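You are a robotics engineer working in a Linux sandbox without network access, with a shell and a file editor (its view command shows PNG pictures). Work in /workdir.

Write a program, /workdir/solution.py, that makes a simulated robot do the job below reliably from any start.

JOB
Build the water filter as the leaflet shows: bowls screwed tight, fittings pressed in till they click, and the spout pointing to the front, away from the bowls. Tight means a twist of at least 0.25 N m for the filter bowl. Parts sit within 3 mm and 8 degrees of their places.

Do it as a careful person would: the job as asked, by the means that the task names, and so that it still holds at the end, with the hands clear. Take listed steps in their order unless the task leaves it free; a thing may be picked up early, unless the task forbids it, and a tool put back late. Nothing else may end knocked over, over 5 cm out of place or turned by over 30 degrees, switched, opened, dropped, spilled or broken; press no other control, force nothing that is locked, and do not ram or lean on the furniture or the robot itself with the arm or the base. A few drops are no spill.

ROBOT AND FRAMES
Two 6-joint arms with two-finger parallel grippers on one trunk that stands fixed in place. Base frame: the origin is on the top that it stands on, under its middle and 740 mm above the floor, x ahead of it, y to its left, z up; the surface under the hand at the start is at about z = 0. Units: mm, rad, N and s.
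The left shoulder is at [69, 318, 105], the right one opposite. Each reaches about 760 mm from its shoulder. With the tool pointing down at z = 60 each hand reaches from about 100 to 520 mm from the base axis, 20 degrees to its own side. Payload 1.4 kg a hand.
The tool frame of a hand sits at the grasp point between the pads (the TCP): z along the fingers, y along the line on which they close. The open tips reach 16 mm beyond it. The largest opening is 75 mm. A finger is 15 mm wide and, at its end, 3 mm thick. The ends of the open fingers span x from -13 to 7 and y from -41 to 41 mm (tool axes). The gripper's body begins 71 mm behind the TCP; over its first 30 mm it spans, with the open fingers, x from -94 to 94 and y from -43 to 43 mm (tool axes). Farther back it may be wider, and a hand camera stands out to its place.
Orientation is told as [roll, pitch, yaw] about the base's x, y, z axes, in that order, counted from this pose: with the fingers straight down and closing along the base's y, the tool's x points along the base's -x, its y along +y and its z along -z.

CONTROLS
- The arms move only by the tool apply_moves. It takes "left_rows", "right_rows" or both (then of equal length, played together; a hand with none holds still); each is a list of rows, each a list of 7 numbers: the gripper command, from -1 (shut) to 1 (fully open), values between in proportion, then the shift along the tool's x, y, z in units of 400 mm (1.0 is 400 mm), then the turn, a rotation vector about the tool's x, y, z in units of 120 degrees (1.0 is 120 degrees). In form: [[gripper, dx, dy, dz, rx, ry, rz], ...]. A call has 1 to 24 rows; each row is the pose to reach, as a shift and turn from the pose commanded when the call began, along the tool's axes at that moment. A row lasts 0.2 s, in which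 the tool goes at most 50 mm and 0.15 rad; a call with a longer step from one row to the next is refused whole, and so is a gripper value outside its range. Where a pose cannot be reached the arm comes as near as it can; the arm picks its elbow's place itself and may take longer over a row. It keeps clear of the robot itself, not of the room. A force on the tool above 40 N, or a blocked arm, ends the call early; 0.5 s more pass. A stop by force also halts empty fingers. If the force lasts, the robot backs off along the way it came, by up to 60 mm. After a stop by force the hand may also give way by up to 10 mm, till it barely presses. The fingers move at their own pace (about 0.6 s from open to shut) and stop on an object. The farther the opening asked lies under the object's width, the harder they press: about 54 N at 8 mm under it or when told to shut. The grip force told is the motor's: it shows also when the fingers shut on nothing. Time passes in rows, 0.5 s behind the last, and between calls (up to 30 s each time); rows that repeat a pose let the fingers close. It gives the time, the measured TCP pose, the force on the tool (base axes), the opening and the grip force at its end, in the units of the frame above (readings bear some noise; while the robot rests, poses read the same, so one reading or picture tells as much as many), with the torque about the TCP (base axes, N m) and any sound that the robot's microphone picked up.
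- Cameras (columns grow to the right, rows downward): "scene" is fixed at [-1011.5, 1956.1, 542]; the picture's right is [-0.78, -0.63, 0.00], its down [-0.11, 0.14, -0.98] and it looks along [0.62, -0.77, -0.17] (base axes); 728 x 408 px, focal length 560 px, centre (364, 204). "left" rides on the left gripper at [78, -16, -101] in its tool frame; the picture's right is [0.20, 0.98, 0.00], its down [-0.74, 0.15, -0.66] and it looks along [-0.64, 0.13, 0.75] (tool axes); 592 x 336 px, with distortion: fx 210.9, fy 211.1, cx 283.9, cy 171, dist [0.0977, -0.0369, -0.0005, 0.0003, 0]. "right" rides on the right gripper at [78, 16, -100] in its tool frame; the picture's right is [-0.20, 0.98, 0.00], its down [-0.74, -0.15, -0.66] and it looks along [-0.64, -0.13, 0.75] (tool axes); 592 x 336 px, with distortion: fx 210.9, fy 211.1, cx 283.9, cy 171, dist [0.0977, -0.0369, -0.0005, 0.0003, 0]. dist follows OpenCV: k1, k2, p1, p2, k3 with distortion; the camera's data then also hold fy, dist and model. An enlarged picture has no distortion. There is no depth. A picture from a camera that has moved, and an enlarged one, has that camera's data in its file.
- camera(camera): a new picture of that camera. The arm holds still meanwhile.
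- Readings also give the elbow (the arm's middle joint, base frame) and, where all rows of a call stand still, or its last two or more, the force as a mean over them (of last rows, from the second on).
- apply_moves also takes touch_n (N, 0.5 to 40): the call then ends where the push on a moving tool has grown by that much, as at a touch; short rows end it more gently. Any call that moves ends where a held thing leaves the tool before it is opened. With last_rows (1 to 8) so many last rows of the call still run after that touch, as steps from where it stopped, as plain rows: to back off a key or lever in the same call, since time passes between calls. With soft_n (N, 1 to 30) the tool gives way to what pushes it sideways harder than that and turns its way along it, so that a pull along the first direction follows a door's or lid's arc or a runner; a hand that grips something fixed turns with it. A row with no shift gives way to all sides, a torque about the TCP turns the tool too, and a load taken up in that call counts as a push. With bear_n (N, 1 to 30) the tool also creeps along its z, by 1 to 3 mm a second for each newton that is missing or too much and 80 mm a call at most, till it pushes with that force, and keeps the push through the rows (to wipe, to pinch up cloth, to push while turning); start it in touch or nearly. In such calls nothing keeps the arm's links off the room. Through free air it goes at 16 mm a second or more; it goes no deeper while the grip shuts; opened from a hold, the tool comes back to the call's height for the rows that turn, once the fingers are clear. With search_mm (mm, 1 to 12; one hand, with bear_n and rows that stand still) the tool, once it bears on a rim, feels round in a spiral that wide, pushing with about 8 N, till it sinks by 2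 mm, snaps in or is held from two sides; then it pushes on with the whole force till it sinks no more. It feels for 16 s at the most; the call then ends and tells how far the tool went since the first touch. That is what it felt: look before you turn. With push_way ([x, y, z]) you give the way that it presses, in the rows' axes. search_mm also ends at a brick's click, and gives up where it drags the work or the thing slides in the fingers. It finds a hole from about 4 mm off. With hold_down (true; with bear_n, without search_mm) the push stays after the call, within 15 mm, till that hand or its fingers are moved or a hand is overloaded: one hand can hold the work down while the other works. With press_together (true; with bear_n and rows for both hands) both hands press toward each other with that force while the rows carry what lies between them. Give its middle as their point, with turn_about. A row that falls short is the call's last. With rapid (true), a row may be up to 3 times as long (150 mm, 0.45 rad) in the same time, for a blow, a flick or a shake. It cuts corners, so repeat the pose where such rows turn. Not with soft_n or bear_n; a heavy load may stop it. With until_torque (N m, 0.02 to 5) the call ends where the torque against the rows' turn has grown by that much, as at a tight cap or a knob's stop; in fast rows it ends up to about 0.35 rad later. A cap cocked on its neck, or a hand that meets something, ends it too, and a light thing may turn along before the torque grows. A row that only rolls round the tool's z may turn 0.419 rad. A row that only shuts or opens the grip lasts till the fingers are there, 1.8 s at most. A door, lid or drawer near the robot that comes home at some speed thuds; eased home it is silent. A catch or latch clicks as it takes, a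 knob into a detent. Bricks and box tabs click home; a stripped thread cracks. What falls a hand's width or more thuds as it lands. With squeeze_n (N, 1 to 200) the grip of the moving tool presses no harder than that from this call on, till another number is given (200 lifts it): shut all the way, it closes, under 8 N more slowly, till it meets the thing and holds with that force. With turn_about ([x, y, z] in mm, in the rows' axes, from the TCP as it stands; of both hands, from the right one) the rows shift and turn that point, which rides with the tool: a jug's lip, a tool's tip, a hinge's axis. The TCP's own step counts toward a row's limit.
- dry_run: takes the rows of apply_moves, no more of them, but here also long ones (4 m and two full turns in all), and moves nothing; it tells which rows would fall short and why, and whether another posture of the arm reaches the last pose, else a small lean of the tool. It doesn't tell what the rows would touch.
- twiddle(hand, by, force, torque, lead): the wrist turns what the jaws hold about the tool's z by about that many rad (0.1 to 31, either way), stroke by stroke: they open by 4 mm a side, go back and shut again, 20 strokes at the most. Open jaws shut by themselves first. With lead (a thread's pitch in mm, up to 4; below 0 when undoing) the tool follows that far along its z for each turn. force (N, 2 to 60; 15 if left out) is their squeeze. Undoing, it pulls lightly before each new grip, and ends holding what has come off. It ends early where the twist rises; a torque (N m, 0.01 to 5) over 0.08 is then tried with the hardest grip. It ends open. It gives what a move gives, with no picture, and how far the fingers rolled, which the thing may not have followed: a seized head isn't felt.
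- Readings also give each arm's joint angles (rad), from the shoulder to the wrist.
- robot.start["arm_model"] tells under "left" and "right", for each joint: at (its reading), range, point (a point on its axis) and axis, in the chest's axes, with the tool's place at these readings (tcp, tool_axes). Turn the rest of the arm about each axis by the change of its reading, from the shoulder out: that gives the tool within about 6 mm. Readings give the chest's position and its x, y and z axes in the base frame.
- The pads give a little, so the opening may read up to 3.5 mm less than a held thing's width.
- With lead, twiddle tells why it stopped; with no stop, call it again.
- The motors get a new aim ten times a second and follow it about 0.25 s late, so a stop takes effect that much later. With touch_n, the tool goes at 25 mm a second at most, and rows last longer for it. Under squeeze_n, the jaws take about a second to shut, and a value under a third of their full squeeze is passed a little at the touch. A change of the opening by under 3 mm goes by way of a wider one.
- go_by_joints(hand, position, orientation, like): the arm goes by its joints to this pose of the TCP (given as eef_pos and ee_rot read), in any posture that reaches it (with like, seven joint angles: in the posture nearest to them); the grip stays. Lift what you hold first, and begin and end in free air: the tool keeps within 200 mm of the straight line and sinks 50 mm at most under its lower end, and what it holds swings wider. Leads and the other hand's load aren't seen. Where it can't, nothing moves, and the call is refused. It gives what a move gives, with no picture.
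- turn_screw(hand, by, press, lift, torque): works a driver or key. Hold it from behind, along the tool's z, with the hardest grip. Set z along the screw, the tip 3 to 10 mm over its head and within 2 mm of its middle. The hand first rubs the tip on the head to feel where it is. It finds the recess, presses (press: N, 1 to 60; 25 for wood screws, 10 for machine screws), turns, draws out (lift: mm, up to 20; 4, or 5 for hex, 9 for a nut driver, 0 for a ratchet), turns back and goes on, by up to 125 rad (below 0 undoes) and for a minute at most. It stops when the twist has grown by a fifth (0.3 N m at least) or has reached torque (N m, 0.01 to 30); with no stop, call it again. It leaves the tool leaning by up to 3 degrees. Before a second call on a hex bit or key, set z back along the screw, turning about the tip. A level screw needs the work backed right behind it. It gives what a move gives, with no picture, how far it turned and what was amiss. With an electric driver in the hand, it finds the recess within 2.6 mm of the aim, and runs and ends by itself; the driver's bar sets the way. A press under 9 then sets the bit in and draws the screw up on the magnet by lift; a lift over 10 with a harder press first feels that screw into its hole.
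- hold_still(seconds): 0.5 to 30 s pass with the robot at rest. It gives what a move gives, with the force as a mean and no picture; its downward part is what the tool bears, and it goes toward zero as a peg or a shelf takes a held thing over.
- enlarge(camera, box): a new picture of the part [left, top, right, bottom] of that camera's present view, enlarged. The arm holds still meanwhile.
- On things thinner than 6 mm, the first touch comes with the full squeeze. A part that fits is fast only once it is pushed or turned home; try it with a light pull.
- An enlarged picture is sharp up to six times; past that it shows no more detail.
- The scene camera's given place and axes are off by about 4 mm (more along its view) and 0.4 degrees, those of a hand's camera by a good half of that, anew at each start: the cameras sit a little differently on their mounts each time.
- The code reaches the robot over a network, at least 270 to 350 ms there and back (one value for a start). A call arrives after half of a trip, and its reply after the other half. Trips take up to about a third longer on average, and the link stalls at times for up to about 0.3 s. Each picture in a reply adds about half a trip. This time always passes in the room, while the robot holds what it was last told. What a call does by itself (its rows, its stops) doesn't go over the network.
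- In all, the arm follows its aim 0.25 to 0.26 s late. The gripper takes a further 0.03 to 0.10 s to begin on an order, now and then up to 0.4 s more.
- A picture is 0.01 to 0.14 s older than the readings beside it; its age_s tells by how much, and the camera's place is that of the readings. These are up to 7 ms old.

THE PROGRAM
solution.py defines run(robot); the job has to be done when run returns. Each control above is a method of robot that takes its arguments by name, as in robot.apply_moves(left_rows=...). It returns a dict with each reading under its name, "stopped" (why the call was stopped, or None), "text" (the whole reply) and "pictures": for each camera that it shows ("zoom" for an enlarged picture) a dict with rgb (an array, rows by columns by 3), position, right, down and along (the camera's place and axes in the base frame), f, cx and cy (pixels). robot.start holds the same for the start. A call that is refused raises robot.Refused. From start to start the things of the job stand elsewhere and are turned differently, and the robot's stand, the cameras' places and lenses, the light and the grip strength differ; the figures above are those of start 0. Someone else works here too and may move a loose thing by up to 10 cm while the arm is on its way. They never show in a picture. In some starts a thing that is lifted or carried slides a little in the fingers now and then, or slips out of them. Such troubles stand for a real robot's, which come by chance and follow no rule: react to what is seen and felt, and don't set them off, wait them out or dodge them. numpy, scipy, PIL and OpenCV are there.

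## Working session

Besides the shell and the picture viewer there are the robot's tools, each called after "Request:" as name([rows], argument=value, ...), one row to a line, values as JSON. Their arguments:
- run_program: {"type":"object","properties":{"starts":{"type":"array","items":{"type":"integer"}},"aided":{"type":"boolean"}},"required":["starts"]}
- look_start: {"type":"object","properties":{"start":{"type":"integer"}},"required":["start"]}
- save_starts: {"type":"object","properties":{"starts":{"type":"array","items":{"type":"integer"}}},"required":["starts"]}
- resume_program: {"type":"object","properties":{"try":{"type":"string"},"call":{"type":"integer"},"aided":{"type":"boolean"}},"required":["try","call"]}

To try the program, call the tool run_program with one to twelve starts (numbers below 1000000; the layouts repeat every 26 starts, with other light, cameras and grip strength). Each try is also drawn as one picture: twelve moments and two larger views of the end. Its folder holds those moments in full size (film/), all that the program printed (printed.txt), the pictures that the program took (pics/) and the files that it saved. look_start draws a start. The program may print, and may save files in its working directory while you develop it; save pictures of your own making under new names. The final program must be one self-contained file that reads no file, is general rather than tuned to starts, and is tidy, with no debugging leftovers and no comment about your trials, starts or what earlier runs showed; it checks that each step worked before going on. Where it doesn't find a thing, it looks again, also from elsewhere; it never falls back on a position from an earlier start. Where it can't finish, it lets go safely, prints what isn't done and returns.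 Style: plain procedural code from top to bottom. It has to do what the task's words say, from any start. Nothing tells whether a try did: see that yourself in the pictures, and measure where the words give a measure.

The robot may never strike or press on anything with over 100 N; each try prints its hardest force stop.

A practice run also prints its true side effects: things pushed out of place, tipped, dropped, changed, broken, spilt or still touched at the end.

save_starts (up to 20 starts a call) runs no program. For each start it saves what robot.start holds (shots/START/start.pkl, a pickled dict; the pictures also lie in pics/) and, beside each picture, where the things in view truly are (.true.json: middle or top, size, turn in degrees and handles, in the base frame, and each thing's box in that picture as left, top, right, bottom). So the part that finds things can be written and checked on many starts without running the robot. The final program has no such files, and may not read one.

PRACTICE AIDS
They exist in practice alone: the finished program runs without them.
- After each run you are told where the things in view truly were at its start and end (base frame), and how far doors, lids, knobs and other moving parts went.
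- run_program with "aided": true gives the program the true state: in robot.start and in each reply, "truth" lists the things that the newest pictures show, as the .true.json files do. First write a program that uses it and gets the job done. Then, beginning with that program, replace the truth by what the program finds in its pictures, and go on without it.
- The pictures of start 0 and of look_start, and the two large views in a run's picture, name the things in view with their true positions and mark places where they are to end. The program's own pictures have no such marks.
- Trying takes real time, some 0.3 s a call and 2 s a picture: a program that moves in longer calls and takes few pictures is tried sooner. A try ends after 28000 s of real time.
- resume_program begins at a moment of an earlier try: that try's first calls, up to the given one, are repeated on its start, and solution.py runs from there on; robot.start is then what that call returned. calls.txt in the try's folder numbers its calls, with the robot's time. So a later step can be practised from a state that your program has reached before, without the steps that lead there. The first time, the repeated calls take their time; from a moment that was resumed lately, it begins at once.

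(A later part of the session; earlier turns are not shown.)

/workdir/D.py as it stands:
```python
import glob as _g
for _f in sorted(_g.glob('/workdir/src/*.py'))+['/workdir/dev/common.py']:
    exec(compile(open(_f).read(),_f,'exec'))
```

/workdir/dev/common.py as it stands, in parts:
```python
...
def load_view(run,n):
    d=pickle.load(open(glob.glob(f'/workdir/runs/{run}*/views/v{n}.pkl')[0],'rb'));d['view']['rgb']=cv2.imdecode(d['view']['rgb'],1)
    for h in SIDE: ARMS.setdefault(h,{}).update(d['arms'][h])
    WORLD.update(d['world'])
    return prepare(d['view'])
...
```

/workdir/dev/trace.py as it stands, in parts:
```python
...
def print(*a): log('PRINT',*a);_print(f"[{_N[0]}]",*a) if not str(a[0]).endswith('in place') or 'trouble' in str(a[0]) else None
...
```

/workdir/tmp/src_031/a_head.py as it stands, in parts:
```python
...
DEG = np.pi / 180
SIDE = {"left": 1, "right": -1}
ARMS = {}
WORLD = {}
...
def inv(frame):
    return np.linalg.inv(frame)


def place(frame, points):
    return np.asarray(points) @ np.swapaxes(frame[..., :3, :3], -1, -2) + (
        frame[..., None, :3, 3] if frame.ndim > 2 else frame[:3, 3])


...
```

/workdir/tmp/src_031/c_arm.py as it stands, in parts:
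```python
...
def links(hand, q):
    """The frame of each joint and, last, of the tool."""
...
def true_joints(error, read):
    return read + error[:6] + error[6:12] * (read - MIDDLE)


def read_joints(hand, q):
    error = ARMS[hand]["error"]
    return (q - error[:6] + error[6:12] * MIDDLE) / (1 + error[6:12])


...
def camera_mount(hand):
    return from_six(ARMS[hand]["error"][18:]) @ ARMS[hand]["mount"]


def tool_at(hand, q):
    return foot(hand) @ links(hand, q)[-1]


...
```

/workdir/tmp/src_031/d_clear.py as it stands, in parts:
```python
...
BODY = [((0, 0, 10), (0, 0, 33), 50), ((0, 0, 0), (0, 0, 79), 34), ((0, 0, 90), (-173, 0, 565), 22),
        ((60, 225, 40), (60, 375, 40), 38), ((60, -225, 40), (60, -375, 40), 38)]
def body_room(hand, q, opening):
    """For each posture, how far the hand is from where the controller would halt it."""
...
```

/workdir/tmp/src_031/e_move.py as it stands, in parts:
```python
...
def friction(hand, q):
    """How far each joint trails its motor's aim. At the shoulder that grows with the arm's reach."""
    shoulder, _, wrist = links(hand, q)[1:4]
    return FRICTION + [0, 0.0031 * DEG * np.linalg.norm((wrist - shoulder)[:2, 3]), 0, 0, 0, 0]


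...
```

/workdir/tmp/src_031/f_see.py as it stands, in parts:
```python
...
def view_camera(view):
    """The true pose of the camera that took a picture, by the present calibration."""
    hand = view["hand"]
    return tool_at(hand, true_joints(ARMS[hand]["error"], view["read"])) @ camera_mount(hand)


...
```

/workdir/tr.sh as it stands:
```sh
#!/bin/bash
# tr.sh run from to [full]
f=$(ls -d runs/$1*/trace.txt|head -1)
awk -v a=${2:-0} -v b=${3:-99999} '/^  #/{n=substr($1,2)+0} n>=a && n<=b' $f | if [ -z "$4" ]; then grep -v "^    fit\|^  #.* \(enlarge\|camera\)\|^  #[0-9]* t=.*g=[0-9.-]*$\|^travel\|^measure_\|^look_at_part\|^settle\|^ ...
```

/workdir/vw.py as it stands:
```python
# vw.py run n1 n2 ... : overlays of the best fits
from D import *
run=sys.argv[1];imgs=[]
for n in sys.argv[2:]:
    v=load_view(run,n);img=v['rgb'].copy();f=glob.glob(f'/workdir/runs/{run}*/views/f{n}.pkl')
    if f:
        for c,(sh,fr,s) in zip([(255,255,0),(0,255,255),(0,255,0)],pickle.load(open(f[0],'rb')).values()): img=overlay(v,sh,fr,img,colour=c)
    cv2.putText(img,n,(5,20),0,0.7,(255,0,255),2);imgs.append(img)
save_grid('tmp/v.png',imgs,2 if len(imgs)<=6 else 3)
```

View /workdir/tmp/v.png

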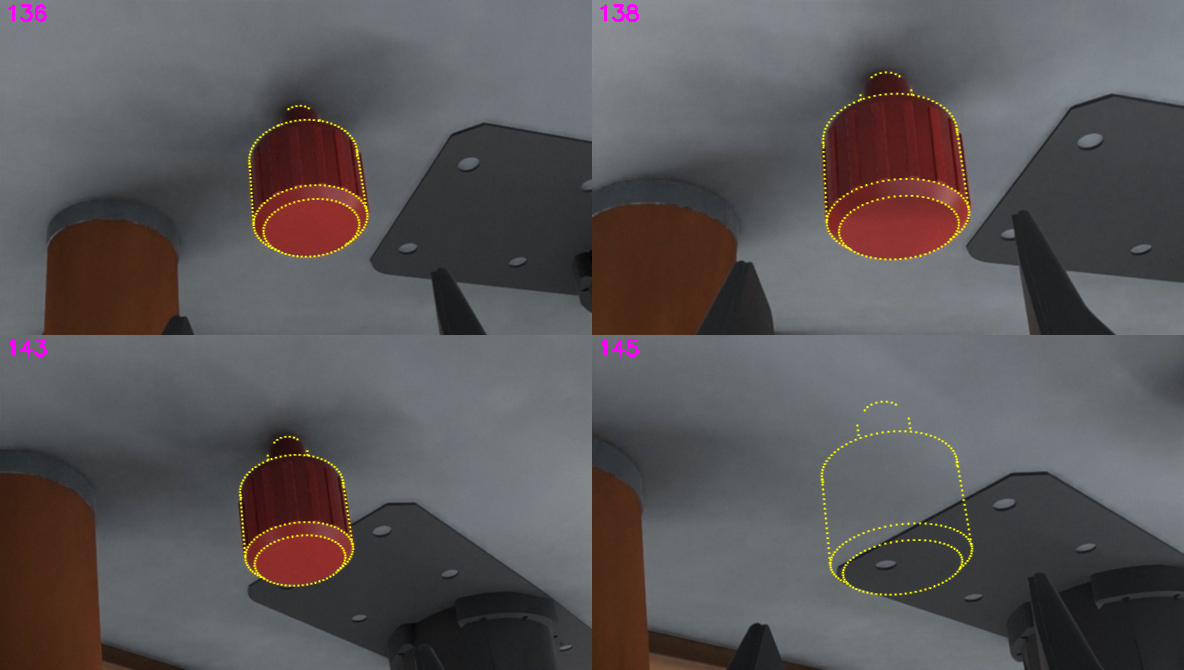

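```bash
cd /workdir && cat > t22.py <<'E'
from D import *
for n,op in ((229,43),(732,29)):
    d=pickle.load(open(f'runs/031_start29/state_{n}.pkl','rb'));ARMS.update(d['arms']);WORLD.update(d['world'])
    for h,q in WORLD['shunned']:
        print(n,h,'tool',tool_at(h,q)[:3,3].round(),'room',body_room(h,q[None],op).round(1),'lead range',[body_room(h,q[None]+s*np.eye(6)[k]*friction(h,q)[k]+ARMS[h]['sag'],op).round(0)[0] for k in range(5) for s in(-1,1)], 'sag',(ARMS[h]['sag']/DEG).round(1))
E
python3 t22.py; sed -n 1,200p t3.py; ./tr.sh 031_start29 706 719 full | grep -v "^    fit" | cut -c1-200
```

```text
229 right tool [ 31. 158.  35.] room [11.7] lead range [np.float64(9.0), np.float64(15.0), np.float64(12.0), np.float64(14.0), np.float64(10.0), np.float64(14.0), np.float64(10.0), np.float64(13.0), np.float64(10.0), np.float64(13.0)] sag [ 0.2 -0.3 -0.3  0.1 -0.4  0.2]
229 left tool [-24. 213.  24.] room [7.9] lead range [np.float64(8.0), np.float64(8.0), np.float64(9.0), np.float64(7.0), np.float64(12.0), np.float64(3.0), np.float64(9.0), np.float64(6.0), np.float64(7.0), np.float64(8.0)] sag [-0.3 -0.6  0.3 -0.4  0.2  0.4]
229 left tool [-24. 212.  24.] room [17.4] lead range [np.float64(18.0), np.float64(17.0), np.float64(18.0), np.float64(17.0), np.float64(20.0), np.float64(15.0), np.float64(20.0), np.float64(16.0), np.float64(20.0), np.float64(16.0)] sag [-0.3 -0.6  0.3 -0.4  0.2  0.4]
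229 left tool [-24. 213.  24.] room [17.4] lead range [np.float64(18.0), np.float64(17.0), np.float64(18.0), np.float64(17.0), np.float64(20.0), np.float64(15.0), np.float64(20.0), np.float64(16.0), np.float64(20.0), np.float64(16.0)] sag [-0.3 -0.6  0.3 -0.4  0.2  0.4]
229 right tool [-23. 214.  28.] room [27.1] lead range [np.float64(27.0), np.float64(34.0), np.float64(37.0), np.float64(25.0), np.float64(34.0), np.float64(27.0), np.float64(32.0), np.float64(29.0), np.float64(29.0), np.float64(32.0)] sag [ 0.2 -0.3 -0.3  0.1 -0.4  0.2]
229 left tool [-24. 213.  24.] room [7.4] lead range [np.float64(8.0), np.float64(8.0), np.float64(8.0), np.float64(8.0), np.float64(11.0), np.float64(4.0), np.float64(10.0), np.float64(5.0), np.float64(8.0), np.float64(7.0)] sag [-0.3 -0.6  0.3 -0.4  0.2  0.4]
229 right tool [-49. 129. 309.] room [14.7] lead range [np.float64(17.0), np.float64(12.0), np.float64(16.0), np.float64(14.0), np.float64(16.0), np.float64(13.0), np.float64(15.0), np.float64(14.0), np.float64(15.0), np.float64(14.0)] sag [ 0.2 -0.3 -0.3  0.1 -0.4  0.2]
229 right tool [-43. 204. 142.] room [43.5] lead range [np.float64(44.0), np.float64(41.0), np.float64(41.0), np.float64(44.0), np.float64(44.0), np.float64(41.0), np.float64(43.0), np.float64(42.0), np.float64(42.0), np.float64(43.0)] sag [ 0.2 -0.3 -0.3  0.1 -0.4  0.2]
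732 right tool [ 31. 158.  35.] room [12.9] lead range [np.float64(8.0), np.float64(14.0), np.float64(11.0), np.float64(14.0), np.float64(9.0), np.float64(14.0), np.float64(9.0), np.float64(13.0), np.float64(10.0), np.float64(13.0)] sag [-0.   0.1 -0.4  0.  -0.2 -0. ]
732 left tool [-24. 213.  24.] room [10.8] lead range [np.float64(17.0), np.float64(17.0), np.float64(17.0), np.float64(16.0), np.float64(20.0), np.float64(12.0), np.float64(18.0), np.float64(15.0), np.float64(16.0), np.float64(16.0)] sag [-0.7 -1.  -1.   0.9  0.4  0.4]
732 left tool [-24. 212.  24.] room [22.] lead range [np.float64(24.0), np.float64(23.0), np.float64(24.0), np.float64(23.0), np.float64(26.0), np.float64(21.0), np.float64(25.0), np.float64(21.0), np.float64(25.0), np.float64(22.0)] sag [-0.7 -1.  -1.   0.9  0.4  0.4]
732 left tool [-24. 213.  24.] room [22.] lead range [np.float64(24.0), np.float64(23.0), np.float64(24.0), np.float64(23.0), np.float64(26.0), np.float64(21.0), np.float64(25.0), np.float64(21.0), np.float64(25.0), np.float64(22.0)] sag [-0.7 -1.  -1.   0.9  0.4  0.4]
732 right tool [-23. 214.  28.] room [29.8] lead range [np.float64(27.0), np.float64(34.0), np.float64(37.0), np.float64(26.0), np.float64(34.0), np.float64(28.0), np.float64(32.0), np.float64(29.0), np.float64(29.0), np.float64(32.0)] sag [-0.   0.1 -0.4  0.  -0.2 -0. ]
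732 left tool [-24. 213.  24.] room [14.2] lead range [np.float64(16.0), np.float64(16.0), np.float64(16.0), np.float64(16.0), np.float64(19.0), np.float64(12.0), np.float64(18.0), np.float64(13.0), np.float64(16.0), np.float64(15.0)] sag [-0.7 -1.  -1.   0.9  0.4  0.4]
732 right tool [-49. 129. 309.] room [14.7] lead range [np.float64(18.0), np.float64(13.0), np.float64(17.0), np.float64(15.0), np.float64(17.0), np.float64(14.0), np.float64(16.0), np.float64(15.0), np.float64(16.0), np.float64(15.0)] sag [-0.   0.1 -0.4  0.  -0.2 -0. ]
732 right tool [-43. 204. 142.] room [43.5] lead range [np.float64(46.0), np.float64(43.0), np.float64(43.0), np.float64(46.0), np.float64(46.0), np.float64(43.0), np.float64(45.0), np.float64(44.0), np.float64(44.0), np.float64(45.0)] sag [-0.   0.1 -0.4  0.  -0.2 -0. ]
732 right tool [ 188. -166.   20.] room [11.7] lead range [np.float64(14.0), np.float64(14.0), np.float64(15.0), np.float64(13.0), np.float64(19.0), np.float64(9.0), np.float64(15.0), np.float64(12.0), np.float64(13.0), np.float64(14.0)] sag [-0.   0.1 -0.4  0.  -0.2 -0. ]
732 left tool [ 191. -159.   16.] room [7.6] lead range [np.float64(15.0), np.float64(16.0), np.float64(26.0), np.float64(6.0), np.float64(19.0), np.float64(13.0), np.float64(16.0), np.float64(15.0), np.float64(16.0), np.float64(15.0)] sag [-0.7 -1.  -1.   0.9  0.4  0.4]
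from D import *
for k in sys.argv[1:]:
    d=pickle.load(open(f'tmp/stock{k}.pkl','rb'));ARMS.update(d.pop('arms'));WORLD.update(d,fitted=[],variety=0,shunned=[]);o=[];t=time.time()
    for name,kind,colour,seat in STEPS:
        for n in range(5):
            try: p=plan_step(kind,colour,seat)
            except Trouble as e: o.append(kind[:2]+'FAIL');break
            g=p['grasp'];txt='%s%.2f%s%d'%(p['part']['kind'][:2],p['worth'],p['hand'][0],np.arccos(-g[2,2])/DEG)
            if p['station'] is None: o.append(txt);WORLD['loose']=[q for q in WORLD['loose'] if q is not p['part']];break
            o.append(txt+'->(%d,%d,%d)'%(*middle_of(p['part']['kind'],p['station'])[:2],np.arccos(p['station'][2,2])/DEG));p['part']['pose']=p['station']
        WORLD['fitted'].append(dict(kind=kind,seat=seat))
    print(k,'%.0fs'%(time.time()-t),*o)
BEST bowl 0.69 435 [0.2,-0.2,-0.1,-0.1,0.1,-0]
PRINT bowl 3: in place
CHECKPOINT 706 spout chrome
PLAN spout chrome spout 0.19 right lean 70 z 62 from [ 247.3 -141.8   15.5] station [292,-34.9,35.7,0,0,-25.8]
take right spout
travel right 29
  #707 go_by r n=0 p=[306.4,-5.4,169] F=[2.1,0.6,-0.6] w=71.0
  #708 r n=11 p=[156.4,-154.8,82.2] F=[2.2,1.4,2.7] w=29.3
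look_at_part right spout 5
BEST spout 0.58 236 [-0.7,0.6,-3.1,2.2,2.4,0]
  #710 r n=6 p=[173.5,-154.3,49.6] F=[-2.5,0.8,2.3] w=29.3
look_at_part right spout 2
BEST spout 0.53 260 [-0.3,0.5,-0.3,-0.1,-0,1]
  #712 r n=6 p=[187.5,-157.2,24.5] F=[-4,1.5,7.1] w=29.3
settle right 1.8
  #713 r n=7 p=[189.8,-152.7,24.4] F=[-4.5,1.5,9.1] w=29.3
  #714 r n=7 p=[187.6,-154.8,24.4] F=[-5.8,0.4,11.8] w=29.3
LAG [-1,1,2,-3,1,1]
  #715 r n=7 p=[187.2,-156.4,24.1] F=[-6.3,0.6,16.2] w=29.3
LAG [-1,2,2,-3,0,0]
  #716 r n=7 p=[185.7,-156.6,23.6] F=[-8.1,-0.6,18] w=29.3
LAG [-1,2,2,-4,0,0]
  #717 r n=7 p=[185.2,-158.7,22.9] F=[-8.3,-0.2,19.8] w=29.3
LAG [-1,2,2,-4,0,0]
  #718 r n=7 p=[185.8,-159.5,23.3] F=[-8.6,-0.1,19.4] w=29.3
LAG [-1,2,3,-4,-1,0]
PRINT trouble: the fingers don't get round the spout
recover
withdraw right
  #719 r n=8 p=[157,-160.5,71.5] F=[1.8,0,-2.9] w=29.3
CHECKPOINT 719 spout chrome
PLAN spout chrome spout 0.16 left lean 70 z 62 from [ 250.8 -141.6   16.7] station [292,-34.9,35.7,0,0,-10.8]
travel right
```

```bash
cd /workdir && cat dev/m2.py dev/m3.py; ls tmp | tr '\n' ' '; head -c 1500 t15.py; echo; head -c 1500 t13.py
```

```text
def run(robot):
    robot=Proxy(robot)
    k=K
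    d=pickle.load(open(f'/workdir/tmp/stock{k}.pkl','rb'));ARMS.update(d.pop('arms'));WORLD.update(d,fitted=[],robot=robot,heard='',sightings=[])
    for a in ARMS.values():
        a.update(sag=np.zeros(6),way=np.zeros(6),held=None,lost=False)
    take_readings(robot.start)
    sp=[p for p in WORLD['loose'] if p['kind']=='spout'][0]
    views=look_around(middle_of('spout',sp['pose']),55,6)
    pickle.dump(dict(views=[slim(v) for v in views],arms=ARMS,base=WORLD['base'],sightings=[],pose=sp['pose']),open('survey.pkl','wb'))
import pickle
def dry(hand,qs,g):
    ch=inv(links(hand,ARMS[hand]['order'])[-1])@links(hand,np.array(qs))[-1]
    rows=[[g,*(to_six(c)/np.repeat([400,120*DEG],3)).tolist()] for c in ch]
    try: return WORLD['robot'].dry_run(**{hand+'_rows':rows})
    except WORLD['robot'].Refused as e: return {'text':'REFUSED '+str(e)}
def run(robot):
    begin(robot);WORLD['fixtures']=[]
    for h in SIDE: park(h)
    R=np.random.default_rng(int(abs(robot.start['left_eef_pos'][0]*1000+robot.start['right_eef_pos'][1]*10)))
    out=[]
    for hand in SIDE:
        s=SIDE[hand]
        travel(hand,np.array([-0.4*s,-0.2,1.5,1.2,0,0]));set_opening(hand,33)
        obs=robot_obstacles(hand);o=ARMS[hand]['order']
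        N=400000
        P=np.c_[R.uniform(20,170,N),s*R.uniform(-330,470,N),R.uniform(15,90,N)]
        T=pose(place=P)@about(2,R.uniform(0,6.283,N))@about(1,R.uniform(-1.2,1.3,N))@DOWN
        q=solve_joints(hand,T);q=q[joint_room(hand,q)>0.05][:40000]
        c=body_room(hand,q);q=q[(c>-28)&(c<-3)]
        n=0
        while n<330:
            b=q[R.integers(len(q))];tb=links(hand,b)[-1]
            end=solve_joints(hand,tb@shift(0,0,np.linspace(-75,0,16)))
            if joint_room(hand,end).min()<0.02: continue
            c=body_room(hand,end)
            if c[0]<8: continue
            first=np.linspace(o,end[0],9)[1:]
            if body_room(hand,first).min()<8: continue
            path=np.vstack([first,end]);g=ARMS[hand]['grip']
            if np.linalg.norm([to_six(x)[3:] for x in inv(links(hand,o)[-1])@links(hand,path)[-1]],axis=1).max()>2.8: continue
            out.append((hand,path,g,dry(hand,path,g)['text']));n+=1
        park(hand)
    pickle.dump(({h:ARMS[h]['read'] for h in SIDE},{h:ARMS[h]['width'] for h in SIDE},out),open('dry.pkl','wb'))
a.txt b.txt b0.png b9.png cal1.pkl cmp.png dry.pkl dry33.pkl g.png m.png m.py m0.png m1.png m2.png mon.txt o src_025 src_031 start0 start1 start12 start14 start2 start22 start25 start3 start4 start9 stock0.pkl stock1.pkl stock12.pkl stock14.pkl stock2.pkl stock22.pkl stock25.pkl stock25_old.pkl stock3.pkl stock4.pkl stock9.pkl v.png v1.png v2.png w0.png w1.png w12.png w14.png w2.png w22.png w25.png w3.png w4.png w9.png world0.png world1.png world12.png world14.png world2.png world22.png world25.png world3.png world4.png world9.png from D import *
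run=sys.argv[1]
path=min(glob.glob(f'/workdir/runs/{run}/state_*.pkl'),key=lambda f:int(f.split('_')[-1][:-4]));N=int(path.split('_')[-1][:-4])
ns=sorted(n for n in (int(f.split('/v')[-1][:-4]) for f in glob.glob(f'/workdir/runs/{run}/views/v*.pkl')) if n<=N)
imgs=[]
for n in ns:
    v=load_view(run,n)
    if v['f']>215: continue
    r=sight_base(v)
    f=fit([v],BASE,WORLD['base'],(5,5,5,.015,.015,.015),5) if WORLD['base'] is not None else {'score':0,'count':0}
    print(n,v['hand'],[len(colour_spots(v,c,PORT_TOP-5)) for c in('orange','blue','red')],r and '%.2f %d'%(r['score'],r['count']),'direct %.2f %d'%(f['score'],f['count']),v['grey']/64)
    img=v['rgb'].copy();cv2.putText(img,str(n),(5,20),0,0.7,(255,0,255),2);imgs.append(img)
save_grid('tmp/v.png',imgs[:9],3)

from t8 import *
ok=[];bad=[];C=collections.Counter()
for f in sorted(glob.glob('runs/030_*/dry.pkl')):
    rd,w,out=pickle.load(open(f,'rb'))
    print(rd)
    for hand,path,g,t in out:
        m=re.search(r'short: row ([\d, ]+) \(row (\d+): ([^;]*); short by ([\d.]+)',t)
        if m and 'other' in m[3]:
            k=int(m[2])-1
            for h in SIDE: ARMS[h]['read']=rd[h]
            c=clearance(hand,path[k],33,robot_obstacles(hand),limit=99)[0]
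            bad.append((c,SIDE[hand],*links(hand,path[k])[-1][:3,3]))
bad=np.array(bad);print(np.percentile(bad[:,0],[5,25,50,75,90,95,100]));print(bad[np.argsort(-bad[:,0])[:15]].round())
```

```bash
cd /workdir && ./tr.sh 031_start29 155 232 full | grep -v "^    fit\|^BEST\|^look_at\|^LOOSE" | cut -c1-250 | sed -e 's/out of reach,approached as far as the arm can//' | head -120
```

```text
travel left
  #156 l n=18 p=[308,434,261.6] F=[1.6,2.2,4.2] w=42.6
find_parts None 0.06 True
PLAN knob red knob 0.16 left lean 88 z 25 from [-40.4 230.   14.1] station [214.1,469,13,-110.4,29.6,110.4]
take left knob
travel left 43
  #158 l n=24 p=[32.6,139.5,121.2] F=[0.6,-1.6,1.5] w=42.6
  #159 l n=10 p=[-22.4,211.7,92.2] F=[-0.1,-2.5,0.8] w=42.6
  #161 l n=5 p=[-20.6,213.4,59.1] F=[-1.2,-0.3,1.5] w=42.6
  #163 l n=6 p=[-20.2,216.7,50.6] F=[1.2,-0.7,1.9] w=42.6 left hand : row 2 (row 2: the arm would meet the robot's body; short by 5.0 mm and 
PRINT trouble: the left arm ended short of its goal: left hand : row 2 (row 2: the arm would meet the robot's body; short by 5.0 mm and 0.0 rad)
recover
withdraw left
  #164 l n=8 p=[-20.7,211.7,108.8] F=[-0.2,2,-2.7] w=42.6
CHECKPOINT 164 knob red
PLAN knob red knob 0.15 left lean 95 z 24 from [-41.4 231.   16.2] station [341,460.9,13,-90.7,52.4,90.7]
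take left knob
travel left 43
  #165 go_by l n=0 p=[-21.8,208.3,114.2] F=[-0.1,2.2,-3.1] w=42.6
  #166 l n=6 p=[-38.9,203.8,94.2] F=[2.9,1.9,-1.9] w=42.6
  #168 l n=6 p=[-27.8,211.2,60.7] F=[-3,-1.9,1.1] w=42.6
  #170 l n=7 p=[-22.2,216.8,38.7] F=[-1.4,-0.3,2.1] w=42.6 left hand : row 4 (row 4: the arm would meet the robot's body; short by 3.0 mm and 
PRINT trouble: the left arm ended short of its goal: left hand : row 4 (row 4: the arm would meet the robot's body; short by 3.0 mm and 0.0 rad)
recover
withdraw left
  #171 l n=8 p=[-38.9,204.9,92.8] F=[3.3,1.9,-2.3] w=42.6
CHECKPOINT 171 knob red
PLAN knob red knob 0.03 left lean 95 z 24 from [-40.4 230.7  16.1] station [206,460.9,13,-90.7,52.4,90.7]
take left knob
travel left 43
  #172 go_by l n=0 p=[-41.3,203.4,96.2] F=[0.9,1.2,-3] w=42.6
  #173 l n=5 p=[-37.2,203.6,94.7] F=[-2.4,-2.4,2.4] w=42.6
  #175 l n=6 p=[-28.4,212.4,59] F=[-0.7,0.7,1.9] w=42.6
  #177 l n=6 p=[-21.8,219,37.1] F=[-3.3,-1.8,0.5] w=42.6 left hand : row 4 (row 4: the arm would meet the robot's body; short by 10.0 mm a
PRINT trouble: the left arm ended short of its goal: left hand : row 4 (row 4: the arm would meet the robot's body; short by 10.0 mm and 0.017 rad)
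recover
withdraw left
  #178 l n=8 p=[-39.8,205.7,96.7] F=[1.9,1.1,-1] w=42.6
CHECKPOINT 178 knob red
PLAN knob red knob 0.03 right lean 55 z 26 from [-40.4 231.   16.1] station None
travel left
  #179 go_by l n=0 p=[-41.7,205.2,97.2] F=[2.8,1.5,-1.8] w=42.6
  #180 l n=6 p=[-24.9,163.3,89.9] F=[-3.1,-0.7,2.8] w=42.6
  #181 l n=24 p=[346.4,442,321.8] F=[-1.9,-1.5,-3.5] w=42.6
  #182 l n=8 p=[272.8,559.6,366.3] F=[0.1,-2.8,-4.9] w=42.6
take right knob
travel right 43
  #183 go_by r n=0 p=[274,-572.8,384.5] F=[0.7,-0.5,0.4] w=42.9
  #184 r n=24 p=[308.3,98,187.7] F=[-0.5,-0.5,2.4] w=42.9
  #185 r n=10 p=[-14.6,182.1,101.1] F=[0.1,0.1,2.3] w=42.9
  #186 r n=5 p=[-12.4,184.1,79.1] F=[-0.9,1.9,2.2] w=42.9
  #188 r n=5 p=[-26.6,202.8,55.7] F=[1.3,-5.1,0.6] w=42.9
  #190 r n=6 p=[-30.5,221.1,39.9] F=[2.4,-8.2,2.3] w=42.9
settle right 1.8
  #191 r n=7 p=[-31.3,224.5,39.8] F=[3.2,-10.5,5.6] w=42.9
LAG [1,3,-1,-2,-1,-1]
  #192 r n=7 p=[-32.3,226.3,39.8] F=[2.8,-9.4,7] w=42.9
LAG [1,3,-1,-2,0,0]
  #193 r n=7 p=[-33,225.7,39.6] F=[4.1,-11.6,8.1] w=42.9
LAG [1,4,-1,-2,0,-1]
  #194 r n=7 p=[-33.4,225.4,39.5] F=[4,-12.5,7.9] w=42.9
LAG [1,3,0,-2,0,-1]
  #195 r n=7 p=[-33.4,225.3,39.4] F=[2.9,-11.4,7.6] w=42.9
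LAG [1,4,0,-2,0,-1]
  #196 r n=7 p=[-33.4,224.9,39.7] F=[3.3,-11.7,7.7] w=42.9
LAG [1,4,-1,-2,0,-1]
PRINT trouble: the fingers don't get round the knob
recover
withdraw right
  #197 r n=8 p=[-19,188.7,75.8] F=[-1.1,4.4,0.6] w=42.9
CHECKPOINT 197 knob red
PLAN knob red knob 0.02 left lean 95 z 24 from [-41.  230.8  15.9] station [319,499.1,13,46.7,80.9,-46.7]
travel right
  #198 r n=4 p=[16.4,172,178.1] F=[-0.4,5.2,1.8] w=42.9
  #199 r n=24 p=[429.8,-427.6,335.3] F=[-0.1,0.7,-3.5] w=42.9
  #200 r n=11 p=[275.9,-574.3,372.8] F=[0.9,-0.1,-3.2] w=42.9
take left knob
travel left 43
  #201 l n=24 p=[32.1,125.4,137.5] F=[1.6,-2.8,1.2] w=42.6
  #202 l n=10 p=[-30.7,216.8,97.5] F=[-0.3,-2.6,0.9] w=42.6
  #204 l n=6 p=[-22.7,217.1,58.2] F=[-1.3,0.6,2.5] w=42.6
  #206 l n=6 p=[-21.8,219.3,43.4] F=[-1.3,0.5,1.6] w=42.6 left hand : row 3 (row 3: the arm would meet the robot's body; short by 9.0 mm and 
PRINT trouble: the left arm ended short of its goal: left hand : row 3 (row 3: the arm would meet the robot's body; short by 9.0 mm and 0.0 rad)
recover
withdraw left
  #207 l n=8 p=[-32.9,217.2,105.9] F=[1.8,0.5,-2.5] w=42.6
CHECKPOINT 207 knob red
PLAN knob red knob 0.02 right lean 47 z 29 from [-41.1 230.9  15.9] station None
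travel left
  #208 go_by l n=0 p=[-34,217.8,106.5] F=[1.9,-0.6,-3.5] w=42.6
  #209 l n=24 p=[355.2,372.3,303.1] F=[-1.5,-1.5,-4.3] w=42.6
  #210 l n=10 p=[272.1,557.7,372.8] F=[-1.7,-2.1,-4.2] w=42.6
take right knob
travel right 43
  #211 go_by r n=0 p=[273.6,-574.2,377.3] F=[-0.1,0.8,-4.4] w=42.9
  #212 r n=24 p=[317.8,85.3,201.9] F=[-0.1,0.4,3.3] w=42.9
  #213 r n=10 p=[-6.8,177.5,125.3] F=[-0.4,0.5,1.8] w=42.9
  #214 r n=6 p=[-7.6,178.4,79.7] F=[1,0.2,2.4] w=42.9
  #216 r n=5 p=[-19.4,196.4,53.3] F=[1.8,-4.3,0.1] w=42.9
  #218 r n=6 p=[-31.6,221.5,40] F=[1.8,-5.7,0.5] w=42.9
settle right 1.8
  #219 r n=7 p=[-29.5,220.9,39.6] F=[2.1,-7.1,3.3] w=42.9
  #220 r n=7 p=[-30.2,221.9,39.7] F=[2.6,-8,3.2] w=42.9
  #221 r n=7 p=[-30.5,222.1,39.5] F=[2.9,-8.8,4] w=42.9
  #222 r n=7 p=[-31.1,220.5,39.6] F=[3.2,-9,5.1] w=42.9
LAG [1,3,-1,-1,-1,0]
  #223 r n=7 p=[-31.5,222.3,39.4] F=[2.7,-9.6,5.9] w=42.9
  #224 r n=7 p=[-31,220.1,39] F=[3,-10.3,6.6] w=42.9
LAG [1,3,-1,-1,-1,-1]
  #225 r n=4 p=[-32.7,221.1,36] F=[2.2,-6.9,4.7] w=24.4
lift right
  #226 r n=6 p=[-31.8,218.8,45.8] F=[0.1,-0.3,-3.5] w=24.4
bring_over right 20
travel right
  #228 r n=9 p=[-52.5,212.2,156.4] F=[0.4,-0.7,-3.4] w=24.4 right hand : row 3 (row 3: the arm would meet the robot's body; short by 9.0 mm a
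PRINT trouble: the right arm ended short of its goal: right hand : row 3 (row 3: the arm would meet the robot's body; short by 9.0 mm and 0.017 rad)
recover
withdraw right
  #229 r n=3 p=[-50.8,209.8,153.9] F=[1.9,0.1,-2.5] w=24.4 right hand : row 1 (row 1: the arm would meet the robot's body; short by 12.0 mm
PRINT trouble: the right arm ended short of its goal: right hand : row 1 (row 1: the arm would meet the robot's body; short by 12.0 mm and 0.017 rad)
```

```bash
cd /workdir && ./tr.sh 031_start29 762 773 full | grep -v "^    fit" | cut -c1-330; ./tr.sh 031_start29 740 753 full | grep -v "^    fit" | cut -c1-200; python3 vw.py 031_start29 711 767 774 752
```

```text
  #762 r n=8 p=[318.2,-130.2,81.9] F=[1.8,-1.2,-1.8] w=28.7
CHECKPOINT 762 spout chrome
PLAN spout chrome spout 0.31 right lean 63 z 63 from [ 410. -150.   15.] station [292,-34.9,35.7,0,0,4.2]
take right spout
travel right 29
  #763 go_by r n=0 p=[318.5,-129.3,83.1] F=[1.4,1.1,-2.1] w=28.7
  #764 r n=9 p=[313.5,-158.2,77.9] F=[1.6,3.6,0.8] w=28.7
look_at_part right spout 5
BEST spout 0.51 238 [-0.8,0.3,-1.5,0.2,1.3,0.7]
  #766 r n=5 p=[329.7,-153.2,46.9] F=[-0.2,0.9,2] w=28.7
look_at_part right spout 2
BEST spout 0.57 258 [0.1,0.9,0.6,-0,-0.6,0.3]
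  #768 r n=6 p=[341.8,-151.1,23.4] F=[-9.3,-3.4,5.1] w=28.7
settle right 1.8
  #769 r n=7 p=[344.9,-148.6,23.1] F=[-5.2,-1.3,11.2] w=28.7
LAG [-1,2,1,-3,1,1]
  #770 r n=7 p=[346.8,-148.5,22.9] F=[-6,-1.2,11.7] w=28.7
  #771 r n=4 p=[349.7,-146.7,23] F=[2,1,0.6] w=18.0 stops so far: 1,the hardest at 40 N stopped in row 1 (right hand): the force on the tool passed its limit at 40 N (the readings
  #772 r n=4 p=[349.6,-146.5,23.2] F=[-0.1,1.3,0.8] w=10.4 stops so far: 1,the hardest at 40 N
lift right
  #773 r n=6 p=[349,-149.1,45.1] F=[-0.3,1.3,-3.1] w=10.4 stops so far: 1,the hardest at 40 N
BEST spout 0.57 228 [-1.7,-4.3,2.5,0,-0,-1.1]
  #741 r n=5 p=[170.7,-151.3,50.3] F=[-1.5,-0.5,1.5] w=29.3
look_at_part right spout 2
BEST spout 0.54 261 [-0.4,-0.1,-0.1,-0.1,-0.1,1.7]
  #743 r n=6 p=[182.8,-152.6,24.5] F=[-4.2,-0.6,10.5] w=29.3
settle right 1.8
  #744 r n=7 p=[183.1,-147.7,24.2] F=[-5.5,0.5,11.8] w=29.3
  #745 r n=7 p=[183,-150.9,24] F=[-6.4,0.5,14] w=29.3
LAG [-1,1,2,-3,0,1]
  #746 r n=7 p=[181.9,-152.4,24.2] F=[-8,0.7,17.7] w=29.3
LAG [-1,2,2,-4,0,0]
  #747 r n=7 p=[181.2,-154.1,23.8] F=[-8.8,-0.1,20.2] w=29.3
LAG [-1,2,3,-4,0,0]
  #748 r n=7 p=[182.9,-155,23.4] F=[-8,1.1,19.5] w=29.3
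LAG [-1,2,3,-4,0,0]
  #749 r n=7 p=[181.6,-154.9,22.9] F=[-7.3,-1.3,20.4] w=29.3
LAG [-1,2,3,-4,0,1]
  #750 r n=4 p=[180.3,-147.1,22.2] F=[-6.7,1.6,17.6] w=10.7
lift right
  #751 r n=6 p=[181,-153.4,41.6] F=[0.4,0.7,-1.4] w=10.7
lay_down right
bring_over right 25
PRINT trouble: the spout can't be placed as it is held
recover
withdraw right
  #753 r n=5 p=[180.5,-155.4,64.6] F=[-0.1,-0.2,-3.4] w=10.7
CHECKPOINT 753 spout chrome
put_aside right
lay_down right
bring_over right 25
travel right
```

View /workdir/tmp/v.png

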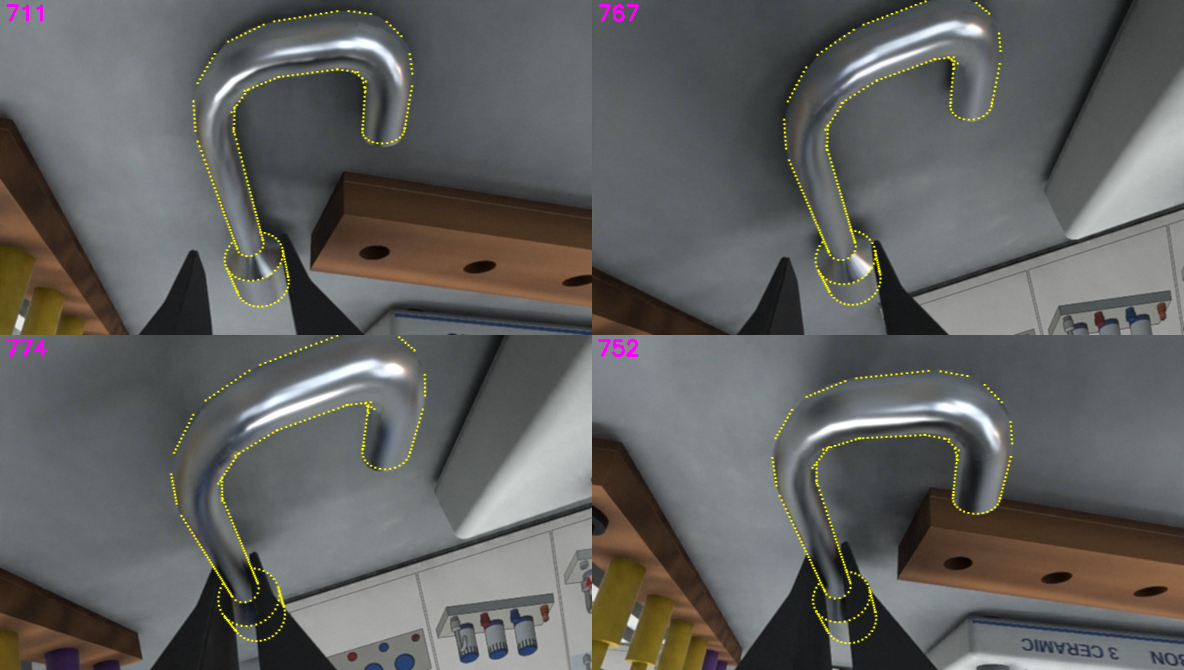

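```bash
cd /workdir && cat > t22.py <<'E'
from D import *
for n in (711,742,767):
    v=load_view('031_start29',n);h=v['hand']
    f=pickle.load(open(f'runs/031_start29/views/f{n}.pkl','rb'))
    for sh,fr,s in f.values(): 
        P=fr@sh[0][1];print(n,'spout z at 25,60,100:',[place(P,(0,0,z))[2].round(1) for z in (25,60,100)],s)
    rd=links(h,v['read'])[-1];tr=tool_at(h,true_joints(ARMS[h]['error'],v['read']))
    print(' read',rd[:3,3],'true',tr[:3,3],'z axis',tr[:3,2].round(2))
for n in (752,774):
    v=load_view('031_start29',n);print(ARMS['right']['held']['in_hand'].round(2))
    f=pickle.load(open(f'runs/031_start29/views/f{n}.pkl','rb'));tool=view_camera(v)@inv(camera_mount('right'))
    for sh,fr,s in f.values(): 
        ih=inv(tool)@fr@sh[0][1];print(s,[place(ih,(0,0,z)).round(1) for z in (36.5,44.5,60)])
E
python3 t22.py; python3 - <<'E'
import json,glob
for f in glob.glob('/workdir/shots/3/pics/*scene.true.json'):
    for t in json.load(open(f))['things'] if isinstance(json.load(open(f)),dict) else json.load(open(f)):
        if 'spout' in json.dumps(t): print(t)
E
```

```text
711 spout z at 25,60,100: [np.float64(14.2), np.float64(10.7), np.float64(6.7)] 0.5363738428371457
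 read [ 173.3 -154.3   49.2] true [ 176.1 -161.3   45.8] z axis [ 0.5 -0.  -0.9]
742 spout z at 25,60,100: [np.float64(14.3), np.float64(10.8), np.float64(6.8)] 0.5446630253945388
 read [ 170.4 -151.5   50.1] true [ 173.3 -158.6   46.7] z axis [ 0.5 -0.  -0.9]
767 spout z at 25,60,100: [np.float64(13.5), np.float64(10.4), np.float64(6.8)] 0.5731719036536046
 read [ 329.4 -152.8   46.4] true [ 330.  -156.9   42.5] z axis [ 0.5  0.1 -0.8]
[[  0.3   0.1   0.9 -59.9]
 [  0.2  -1.    0.   -0. ]
 [  0.9   0.2  -0.3  30.2]
 [  0.    0.    0.    1. ]]
0.515208110837464 [array([-24. ,  -0.5,  17.2]), array([-16.4,  -0.5,  14.7]), array([-1.7, -0.7,  9.8])]
[[  0.5  -0.1   0.9 -51.8]
 [ -0.2  -1.    0.   -0. ]
 [  0.9  -0.1  -0.5  37.4]
 [  0.    0.    0.    1. ]]
0.47998869457111065 [array([-18.2,   0. ,  18.8]), array([-11.2,  -0.1,  15. ]), array([ 2.4, -0.3,  7.7])]
{'name': 'spout', 'centre': [178.0, -142.0, 11.0], 'size': [27.0, 72.0, 131.0], 'yaw': 16.0, 'tilt': 95, 'foot_top_z': [-8.0, 30.0], 'box': [390, 344, 450, 382]}
```

```bash
cd /workdir && grep -n "CHECKPOINT" runs/031_start51/trace.txt | head -5; ./tr.sh 031_start51 140 168 full | grep -v "^    fit" | cut -c1-200
```

```text
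132:CHECKPOINT 94 nipple orange cpu 43 mem 265 18:30:52
194:CHECKPOINT 117 knob blue cpu 44 mem 265 18:32:49
255:CHECKPOINT 140 knob red cpu 45 mem 265 18:34:17
299:CHECKPOINT 158 knob red cpu 54 mem 265 18:35:52
497:CHECKPOINT 239 ring red cpu 59 mem 265 18:41:01
BEST knob 0.97 241 [0.8,1.3,-2.1,1.6,-1.1,1.4]
PRINT blue knob: in place
CHECKPOINT 140 knob red
PLAN knob red bowl 0.42 left lean 28 z 76 from [419.2 109.5  -1.4] station [135,-60,0,0,0,0]
take left bowl
travel left 71
  #141 go_by l n=0 p=[314.4,338.7,124.5] F=[0.2,1.4,-2.2] w=42.6
  #142 l n=17 p=[394.9,133.8,123.4] F=[-3.3,3.1,-0.4] w=70.6
look_at_part left bowl 5
BEST bowl 0.79 341 [-2.5,-0.7,1.8,-0.2,0.4,-0]
  #144 l n=5 p=[404.8,124,98.6] F=[1.5,1,2.6] w=70.6
look_at_part left bowl 2
BEST bowl 0.77 377 [-0.3,0.5,-0.4,0.1,0,-0]
  #146 l n=7 p=[416.1,114.1,70.6] F=[1.1,1,1.3] w=70.6
settle left 1.8
  #147 l n=4 p=[416.3,113.8,70.2] F=[2,0.6,6.2] w=52.4
lift left
  #148 l n=6 p=[415.7,114.6,97.3] F=[-0.5,-0.7,-2.5] w=52.4
lay_down left
bring_over left 25
travel left
  #150 l n=9 p=[463.3,36.6,313.4] F=[-0.1,1.1,-1.9] w=52.4
  #151 l n=17 p=[138.8,-44.4,99.7] F=[0.6,0.5,0.9] w=52.4
  #153 l n=4 p=[143.5,-43.5,76.8] F=[0,-0.9,1.6] w=52.4
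  #154 l n=5 p=[143,-44.4,72.3] F=[0.6,-0.5,4.6] w=52.4
push left 2
  #155 l n=4 p=[143.5,-44.2,72.1] F=[-1.3,0.8,6.3] w=52.4
let_go left
  #156 l n=1 p=[142.9,-44.4,72.8] F=[-0.2,-0.1,-2.7] w=52.4
  #157 l n=4 p=[143.3,-44.5,72.8] F=[-0.2,-0.9,-0.4] w=71.4
withdraw left
  #158 l n=8 p=[139.3,-16.1,133.1] F=[-0.8,-1.3,-2.7] w=71.4
CHECKPOINT 158 knob red
PLAN knob red knob 0.36 left lean 43 z 27 from [383.4  37.7   0.5] station None
take left knob
travel left 43
  #159 go_by l n=0 p=[139.4,-16.1,133.3] F=[-1.2,0,-2] w=71.4
  #160 l n=2 p=[141.2,-18.4,154.5] F=[-0.7,4.7,-2.5] w=43.4
  #161 l n=10 p=[421,59.3,125.2] F=[-6.1,-0.7,-2.4] w=43.4
  #162 l n=7 p=[399.7,85.6,74.8] F=[-6.4,-0.1,-0.6] w=43.4
look_at_part left knob 5
BEST knob 0.74 197 [-0.2,1.1,-0.5,0,0.6,-0.4]
  #164 l n=5 p=[391.3,66.8,50.2] F=[0.1,0.7,2.3] w=43.4
look_at_part left knob 2
BEST knob 0.77 220 [-0.4,0.2,-0.2,0,0.2,-0.3]
  #166 l n=7 p=[384.2,45.3,27.8] F=[-0.1,1,2.9] w=43.4
settle left 1.8
  #167 l n=7 p=[383.3,46.3,25.9] F=[0.6,0.6,2.3] w=43.4
  #168 l n=4 p=[383.1,46.1,25.2] F=[-1.6,0.2,3.6] w=24.4
lift left
```

```bash
cd /workdir && ./tr.sh 031_start51 169 240 full | grep -v "^    fit" | cut -c1-200 | tail -75
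```

```text
  #188 l n=5 p=[321,277.8,72.2] F=[-0.4,0.6,-2.8] w=24.4
  #189 l n=3 p=[317.3,274.7,74.8] F=[0.6,1.4,-1.5] w=24.4
AT [1.4,-1.2,20.5,-0.4,-0.2,-129.6] seat off [0.6,-2.3,-0.3]
settle left
  #192 l n=7 p=[319.9,275.8,73.4] F=[-1.8,-2.5,1.5] w=24.4
  #193 l n=7 p=[319.4,275.8,70.2] F=[-0.4,-1.5,2.5] w=24.4
  #194 l n=8 p=[319.8,276.4,65.1] F=[-5.2,0.9,6.6] w=24.4
  #195 l n=3 p=[320.8,276.4,64.8] F=[-5.7,0.1,10.8] w=24.4
  #196 l n=3 p=[322.5,276.7,64.1] F=[-5.6,0.1,10.9] w=24.4
ENTER False [-2.1  4.  -2.2]
  #197 l n=5 p=[323,276.7,73.5] F=[0.5,-0.6,-1.9] w=24.4
AT [-1.1,5,19.3,-1.5,1,-129.7] seat off [0.8,-2.2,-0.2]
settle left
  #200 l n=7 p=[318.4,277.6,71.5] F=[-0.7,-1.6,1.9] w=24.4
  #201 l n=8 p=[318.4,278.4,65.1] F=[-5.2,0.6,7.2] w=24.4
  #202 l n=3 p=[319.8,278.5,64.7] F=[-5.4,-1.1,10.2] w=24.4
  #203 l n=3 p=[320.9,278.8,64.4] F=[-4.9,-0.4,10.6] w=24.4
ENTER False [-0.7  2.8 -2. ]
  #204 l n=5 p=[321,278.8,72.9] F=[-0.3,0,-3.7] w=24.4
AT [-2.3,2.9,18.3,-1.4,-0.1,-129.6] seat off [0.8,-2.3,-0]
settle left
  #207 l n=7 p=[320.1,277,71.8] F=[-1.3,-1.9,2.1] w=24.4
  #208 l n=8 p=[320.1,278.1,65.2] F=[-5.6,0.8,6.5] w=24.4
  #209 l n=3 p=[321,277.1,64.9] F=[-4.3,-0.3,9.9] w=24.4
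  #210 l n=3 p=[322.2,277.8,64.9] F=[-4.9,0.2,10.9] w=24.4
ENTER False [-2.1  2.4 -1.8]
  #211 l n=5 p=[323.9,277.4,74.4] F=[0.1,-0.4,-2.2] w=24.4
  #212 l n=3 p=[317.8,276.1,76.7] F=[2.8,-1.1,0.7] w=24.4
AT [-1,0.4,22.6,-0.4,-0.1,-129.2] seat off [0.2,-2.2,-0.5]
settle left
  #215 l n=7 p=[315.2,276.9,68.7] F=[-0.6,-1.6,2.5] w=24.4
  #216 l n=7 p=[316.5,276.2,71.3] F=[-0.3,-2.3,1.9] w=24.4
  #217 l n=8 p=[315.5,275.6,58.4] F=[-1.3,-0.1,0.8] w=24.4
ENTER True [ 0.8 -0.5 -8.2]
  #218 l n=5 p=[315.1,274.5,55.1] F=[2.7,-0.8,1.4] w=24.4
push left 5
  #219 l n=4 p=[314.4,275,54.1] F=[-0.3,3.2,2.7] w=24.4
LAG [0,1,0,3,-1,0]
push left 9
  #220 l n=4 p=[314.2,274.8,53.6] F=[0.4,2.9,6.4] w=24.4
LAG [0,2,1,4,-3,1]
push left 13
  #221 l n=4 p=[314.2,274.6,53.4] F=[1.3,2,10] w=24.4
LAG [0,2,2,5,-4,0]
push left 18
  #222 l n=4 p=[311.8,276.5,50.7] F=[1.7,-0.3,15.5] w=24.4
LAG [0,2,4,8,-6,0]
push left 24
  #223 l n=4 p=[311,277,50.1] F=[-0.6,2,19.4] w=24.4
LAG [0,4,4,11,-9,1]
  #224 l n=5 p=[315.3,275.5,54.1] F=[-1.3,0.7,2.9] w=24.4
AT [1.5,-3.4,-0,1.1,0.3,-129] seat off [-0,-2.3,-0.4]
let_go left
  #227 l n=1 p=[315.4,275.3,54] F=[-0.6,-0.6,0.5] w=24.4
  #228 l n=4 p=[315.5,275.5,54] F=[0.3,-1.4,0] w=43.4
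withdraw left
  #229 l n=8 p=[274.7,250.5,97.7] F=[1.7,1.8,-2.1] w=43.4
check_seated left knob
BEST knob 0.78 244 [1.6,-2.4,2,-0,-0.1,0]
look_around 50 2
travel left
  #232 go_by l n=0 p=[274.2,250.1,97.9] F=[0.7,1.5,-2.3] w=43.4
  #233 l n=2 p=[275.3,249.4,118.6] F=[2,1.4,-2.2] w=43.4
  #234 l n=24 p=[332.2,222.7,215.9] F=[-1,3,-3] w=43.4
  #235 l n=5 p=[336.6,214.8,219] F=[-0.5,2.1,-3.2] w=43.4
travel left
  #237 l n=24 p=[360.4,271.9,195] F=[-3.6,1.8,-3.4] w=43.4
  #238 l n=18 p=[444.6,338.2,220.1] F=[-4.4,-1.4,-5.1] w=43.4
BEST knob 0.66 120 [-0.6,1.1,0.3,1.8,1.4,0.1]
PRINT red knob: in place
CHECKPOINT 239 ring red
PLAN ring red ring 0.66 left lean 13 z 13 from [236.9 364.9  20.7] station None
take left ring
travel left 72
  #240 l n=24 p=[225.5,363.7,96.8] F=[2.8,-0.4,1.3] w=72.5
```

```bash
cd /workdir && cat > t22.py <<'E'
from D import *
d=pickle.load(open(f'runs/031_start29/state_229.pkl','rb'));ARMS.update(d['arms']);WORLD.update(d['world'])
def seg(p,a,b):
    a=np.array(a,float);b=np.array(b,float);t=np.clip((p-a)@(b-a)/((b-a)@(b-a)),0,1);return np.linalg.norm(p-a-t*(b-a))
def rep(h,read):
    base,sh,el,pi,sw,ro,tool=links(h,read)
    pts={'sw55':place(sw,(55,0,0)),'sw77':place(sw,(77,0,0)),'sw':sw[:3,3],'pi':pi[:3,3],**{f'el{x}':place(el,(x,0,55)) for x in (0,60,120,180)},'palm177':place(tool,(-44,0,-177)),'palm120':place(tool,(-44,0,-120)),'cam':place(tool,(84,-17*SIDE[h],-110)),'fb':place(tool,(-78,35,-58)),'fb2':place(tool,(-78,-35,-58))}
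    caps=[(a,b,r) for a,b,r in BODY]+[(place(base,(0,0,0)),place(base,(0,0,-38)),50),(place(sh,(0,0,-4)),place(sh,(0,0,43)),48),(place(sh,(0,0,0)),place(sh,(-19,0,263)),40)]
    o=sorted((round(seg(p,a,b)-r),k,i) for k,p in pts.items() for i,(a,b,r) in enumerate(caps) if not(k.startswith('el') and i>=5))
    print(h,(read/DEG).round(),tool[:3,3].round(),o[:7])
rep('right',ARMS['right']['read'])
for h,q in WORLD['shunned']: rep(h,read_joints(h,q))
E
python3 t22.py
```

```text
right [103.  16.  97.  12.   7.  37.] [-51. 210. 154.] [(50, 'pi', 2), (66, 'el180', 2), (72, 'palm177', 2), (77, 'sw', 2), (84, 'cam', 2), (87, 'cam', 1), (103, 'cam', 0)]
right [ 99.  38.  73.  57. -25. -65.] [ 23. 167.  43.] [(55, 'fb', 3), (69, 'el120', 2), (76, 'fb2', 3), (78, 'el180', 2), (93, 'el60', 2), (114, 'cam', 0), (116, 'cam', 1)]
left [-112.  -20.  145.   66.   -1.   71.] [-20. 220.  29.] [(23, 'fb', 3), (48, 'fb', 6), (58, 'fb', 7), (65, 'fb', 5), (69, 'sw77', 2), (70, 'fb2', 3), (79, 'palm120', 6)]
left [-123.  -12.  140.   71.    7.   83.] [-19. 219.  29.] [(39, 'fb', 3), (54, 'fb', 6), (63, 'fb', 7), (71, 'fb', 5), (80, 'fb2', 3), (81, 'sw77', 2), (87, 'fb2', 0)]
left [-122.  -12.  140.   71.    7.   83.] [-19. 219.  29.] [(39, 'fb', 3), (54, 'fb', 6), (63, 'fb', 7), (70, 'fb', 5), (79, 'fb2', 3), (80, 'sw77', 2), (87, 'fb2', 0)]
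right [101.  32.  92.  15.   6.  43.] [-32. 225.  40.] [(45, 'el180', 2), (58, 'el120', 2), (74, 'pi', 2), (77, 'cam', 3), (79, 'cam', 0), (90, 'cam', 1), (96, 'el60', 2)]
left [-121.  -23.  145.   67.    5.   80.] [-19. 220.  29.] [(29, 'fb', 3), (44, 'fb', 6), (54, 'fb', 7), (61, 'fb', 5), (74, 'fb2', 3), (76, 'palm120', 6), (84, 'palm120', 7)]
right [109.  -6.  95.  20.  -3.  29.] [-54. 135. 323.] [(45, 'palm120', 2), (51, 'cam', 2), (54, 'sw', 2), (57, 'fb', 2), (60, 'palm177', 2), (66, 'sw55', 2), (71, 'sw77', 2)]
right [103.  16.  97.  11.   8.  38.] [-51. 213. 156.] [(51, 'pi', 2), (67, 'el180', 2), (73, 'palm177', 2), (79, 'sw', 2), (87, 'cam', 2), (90, 'cam', 1), (105, 'cam', 0)]
```

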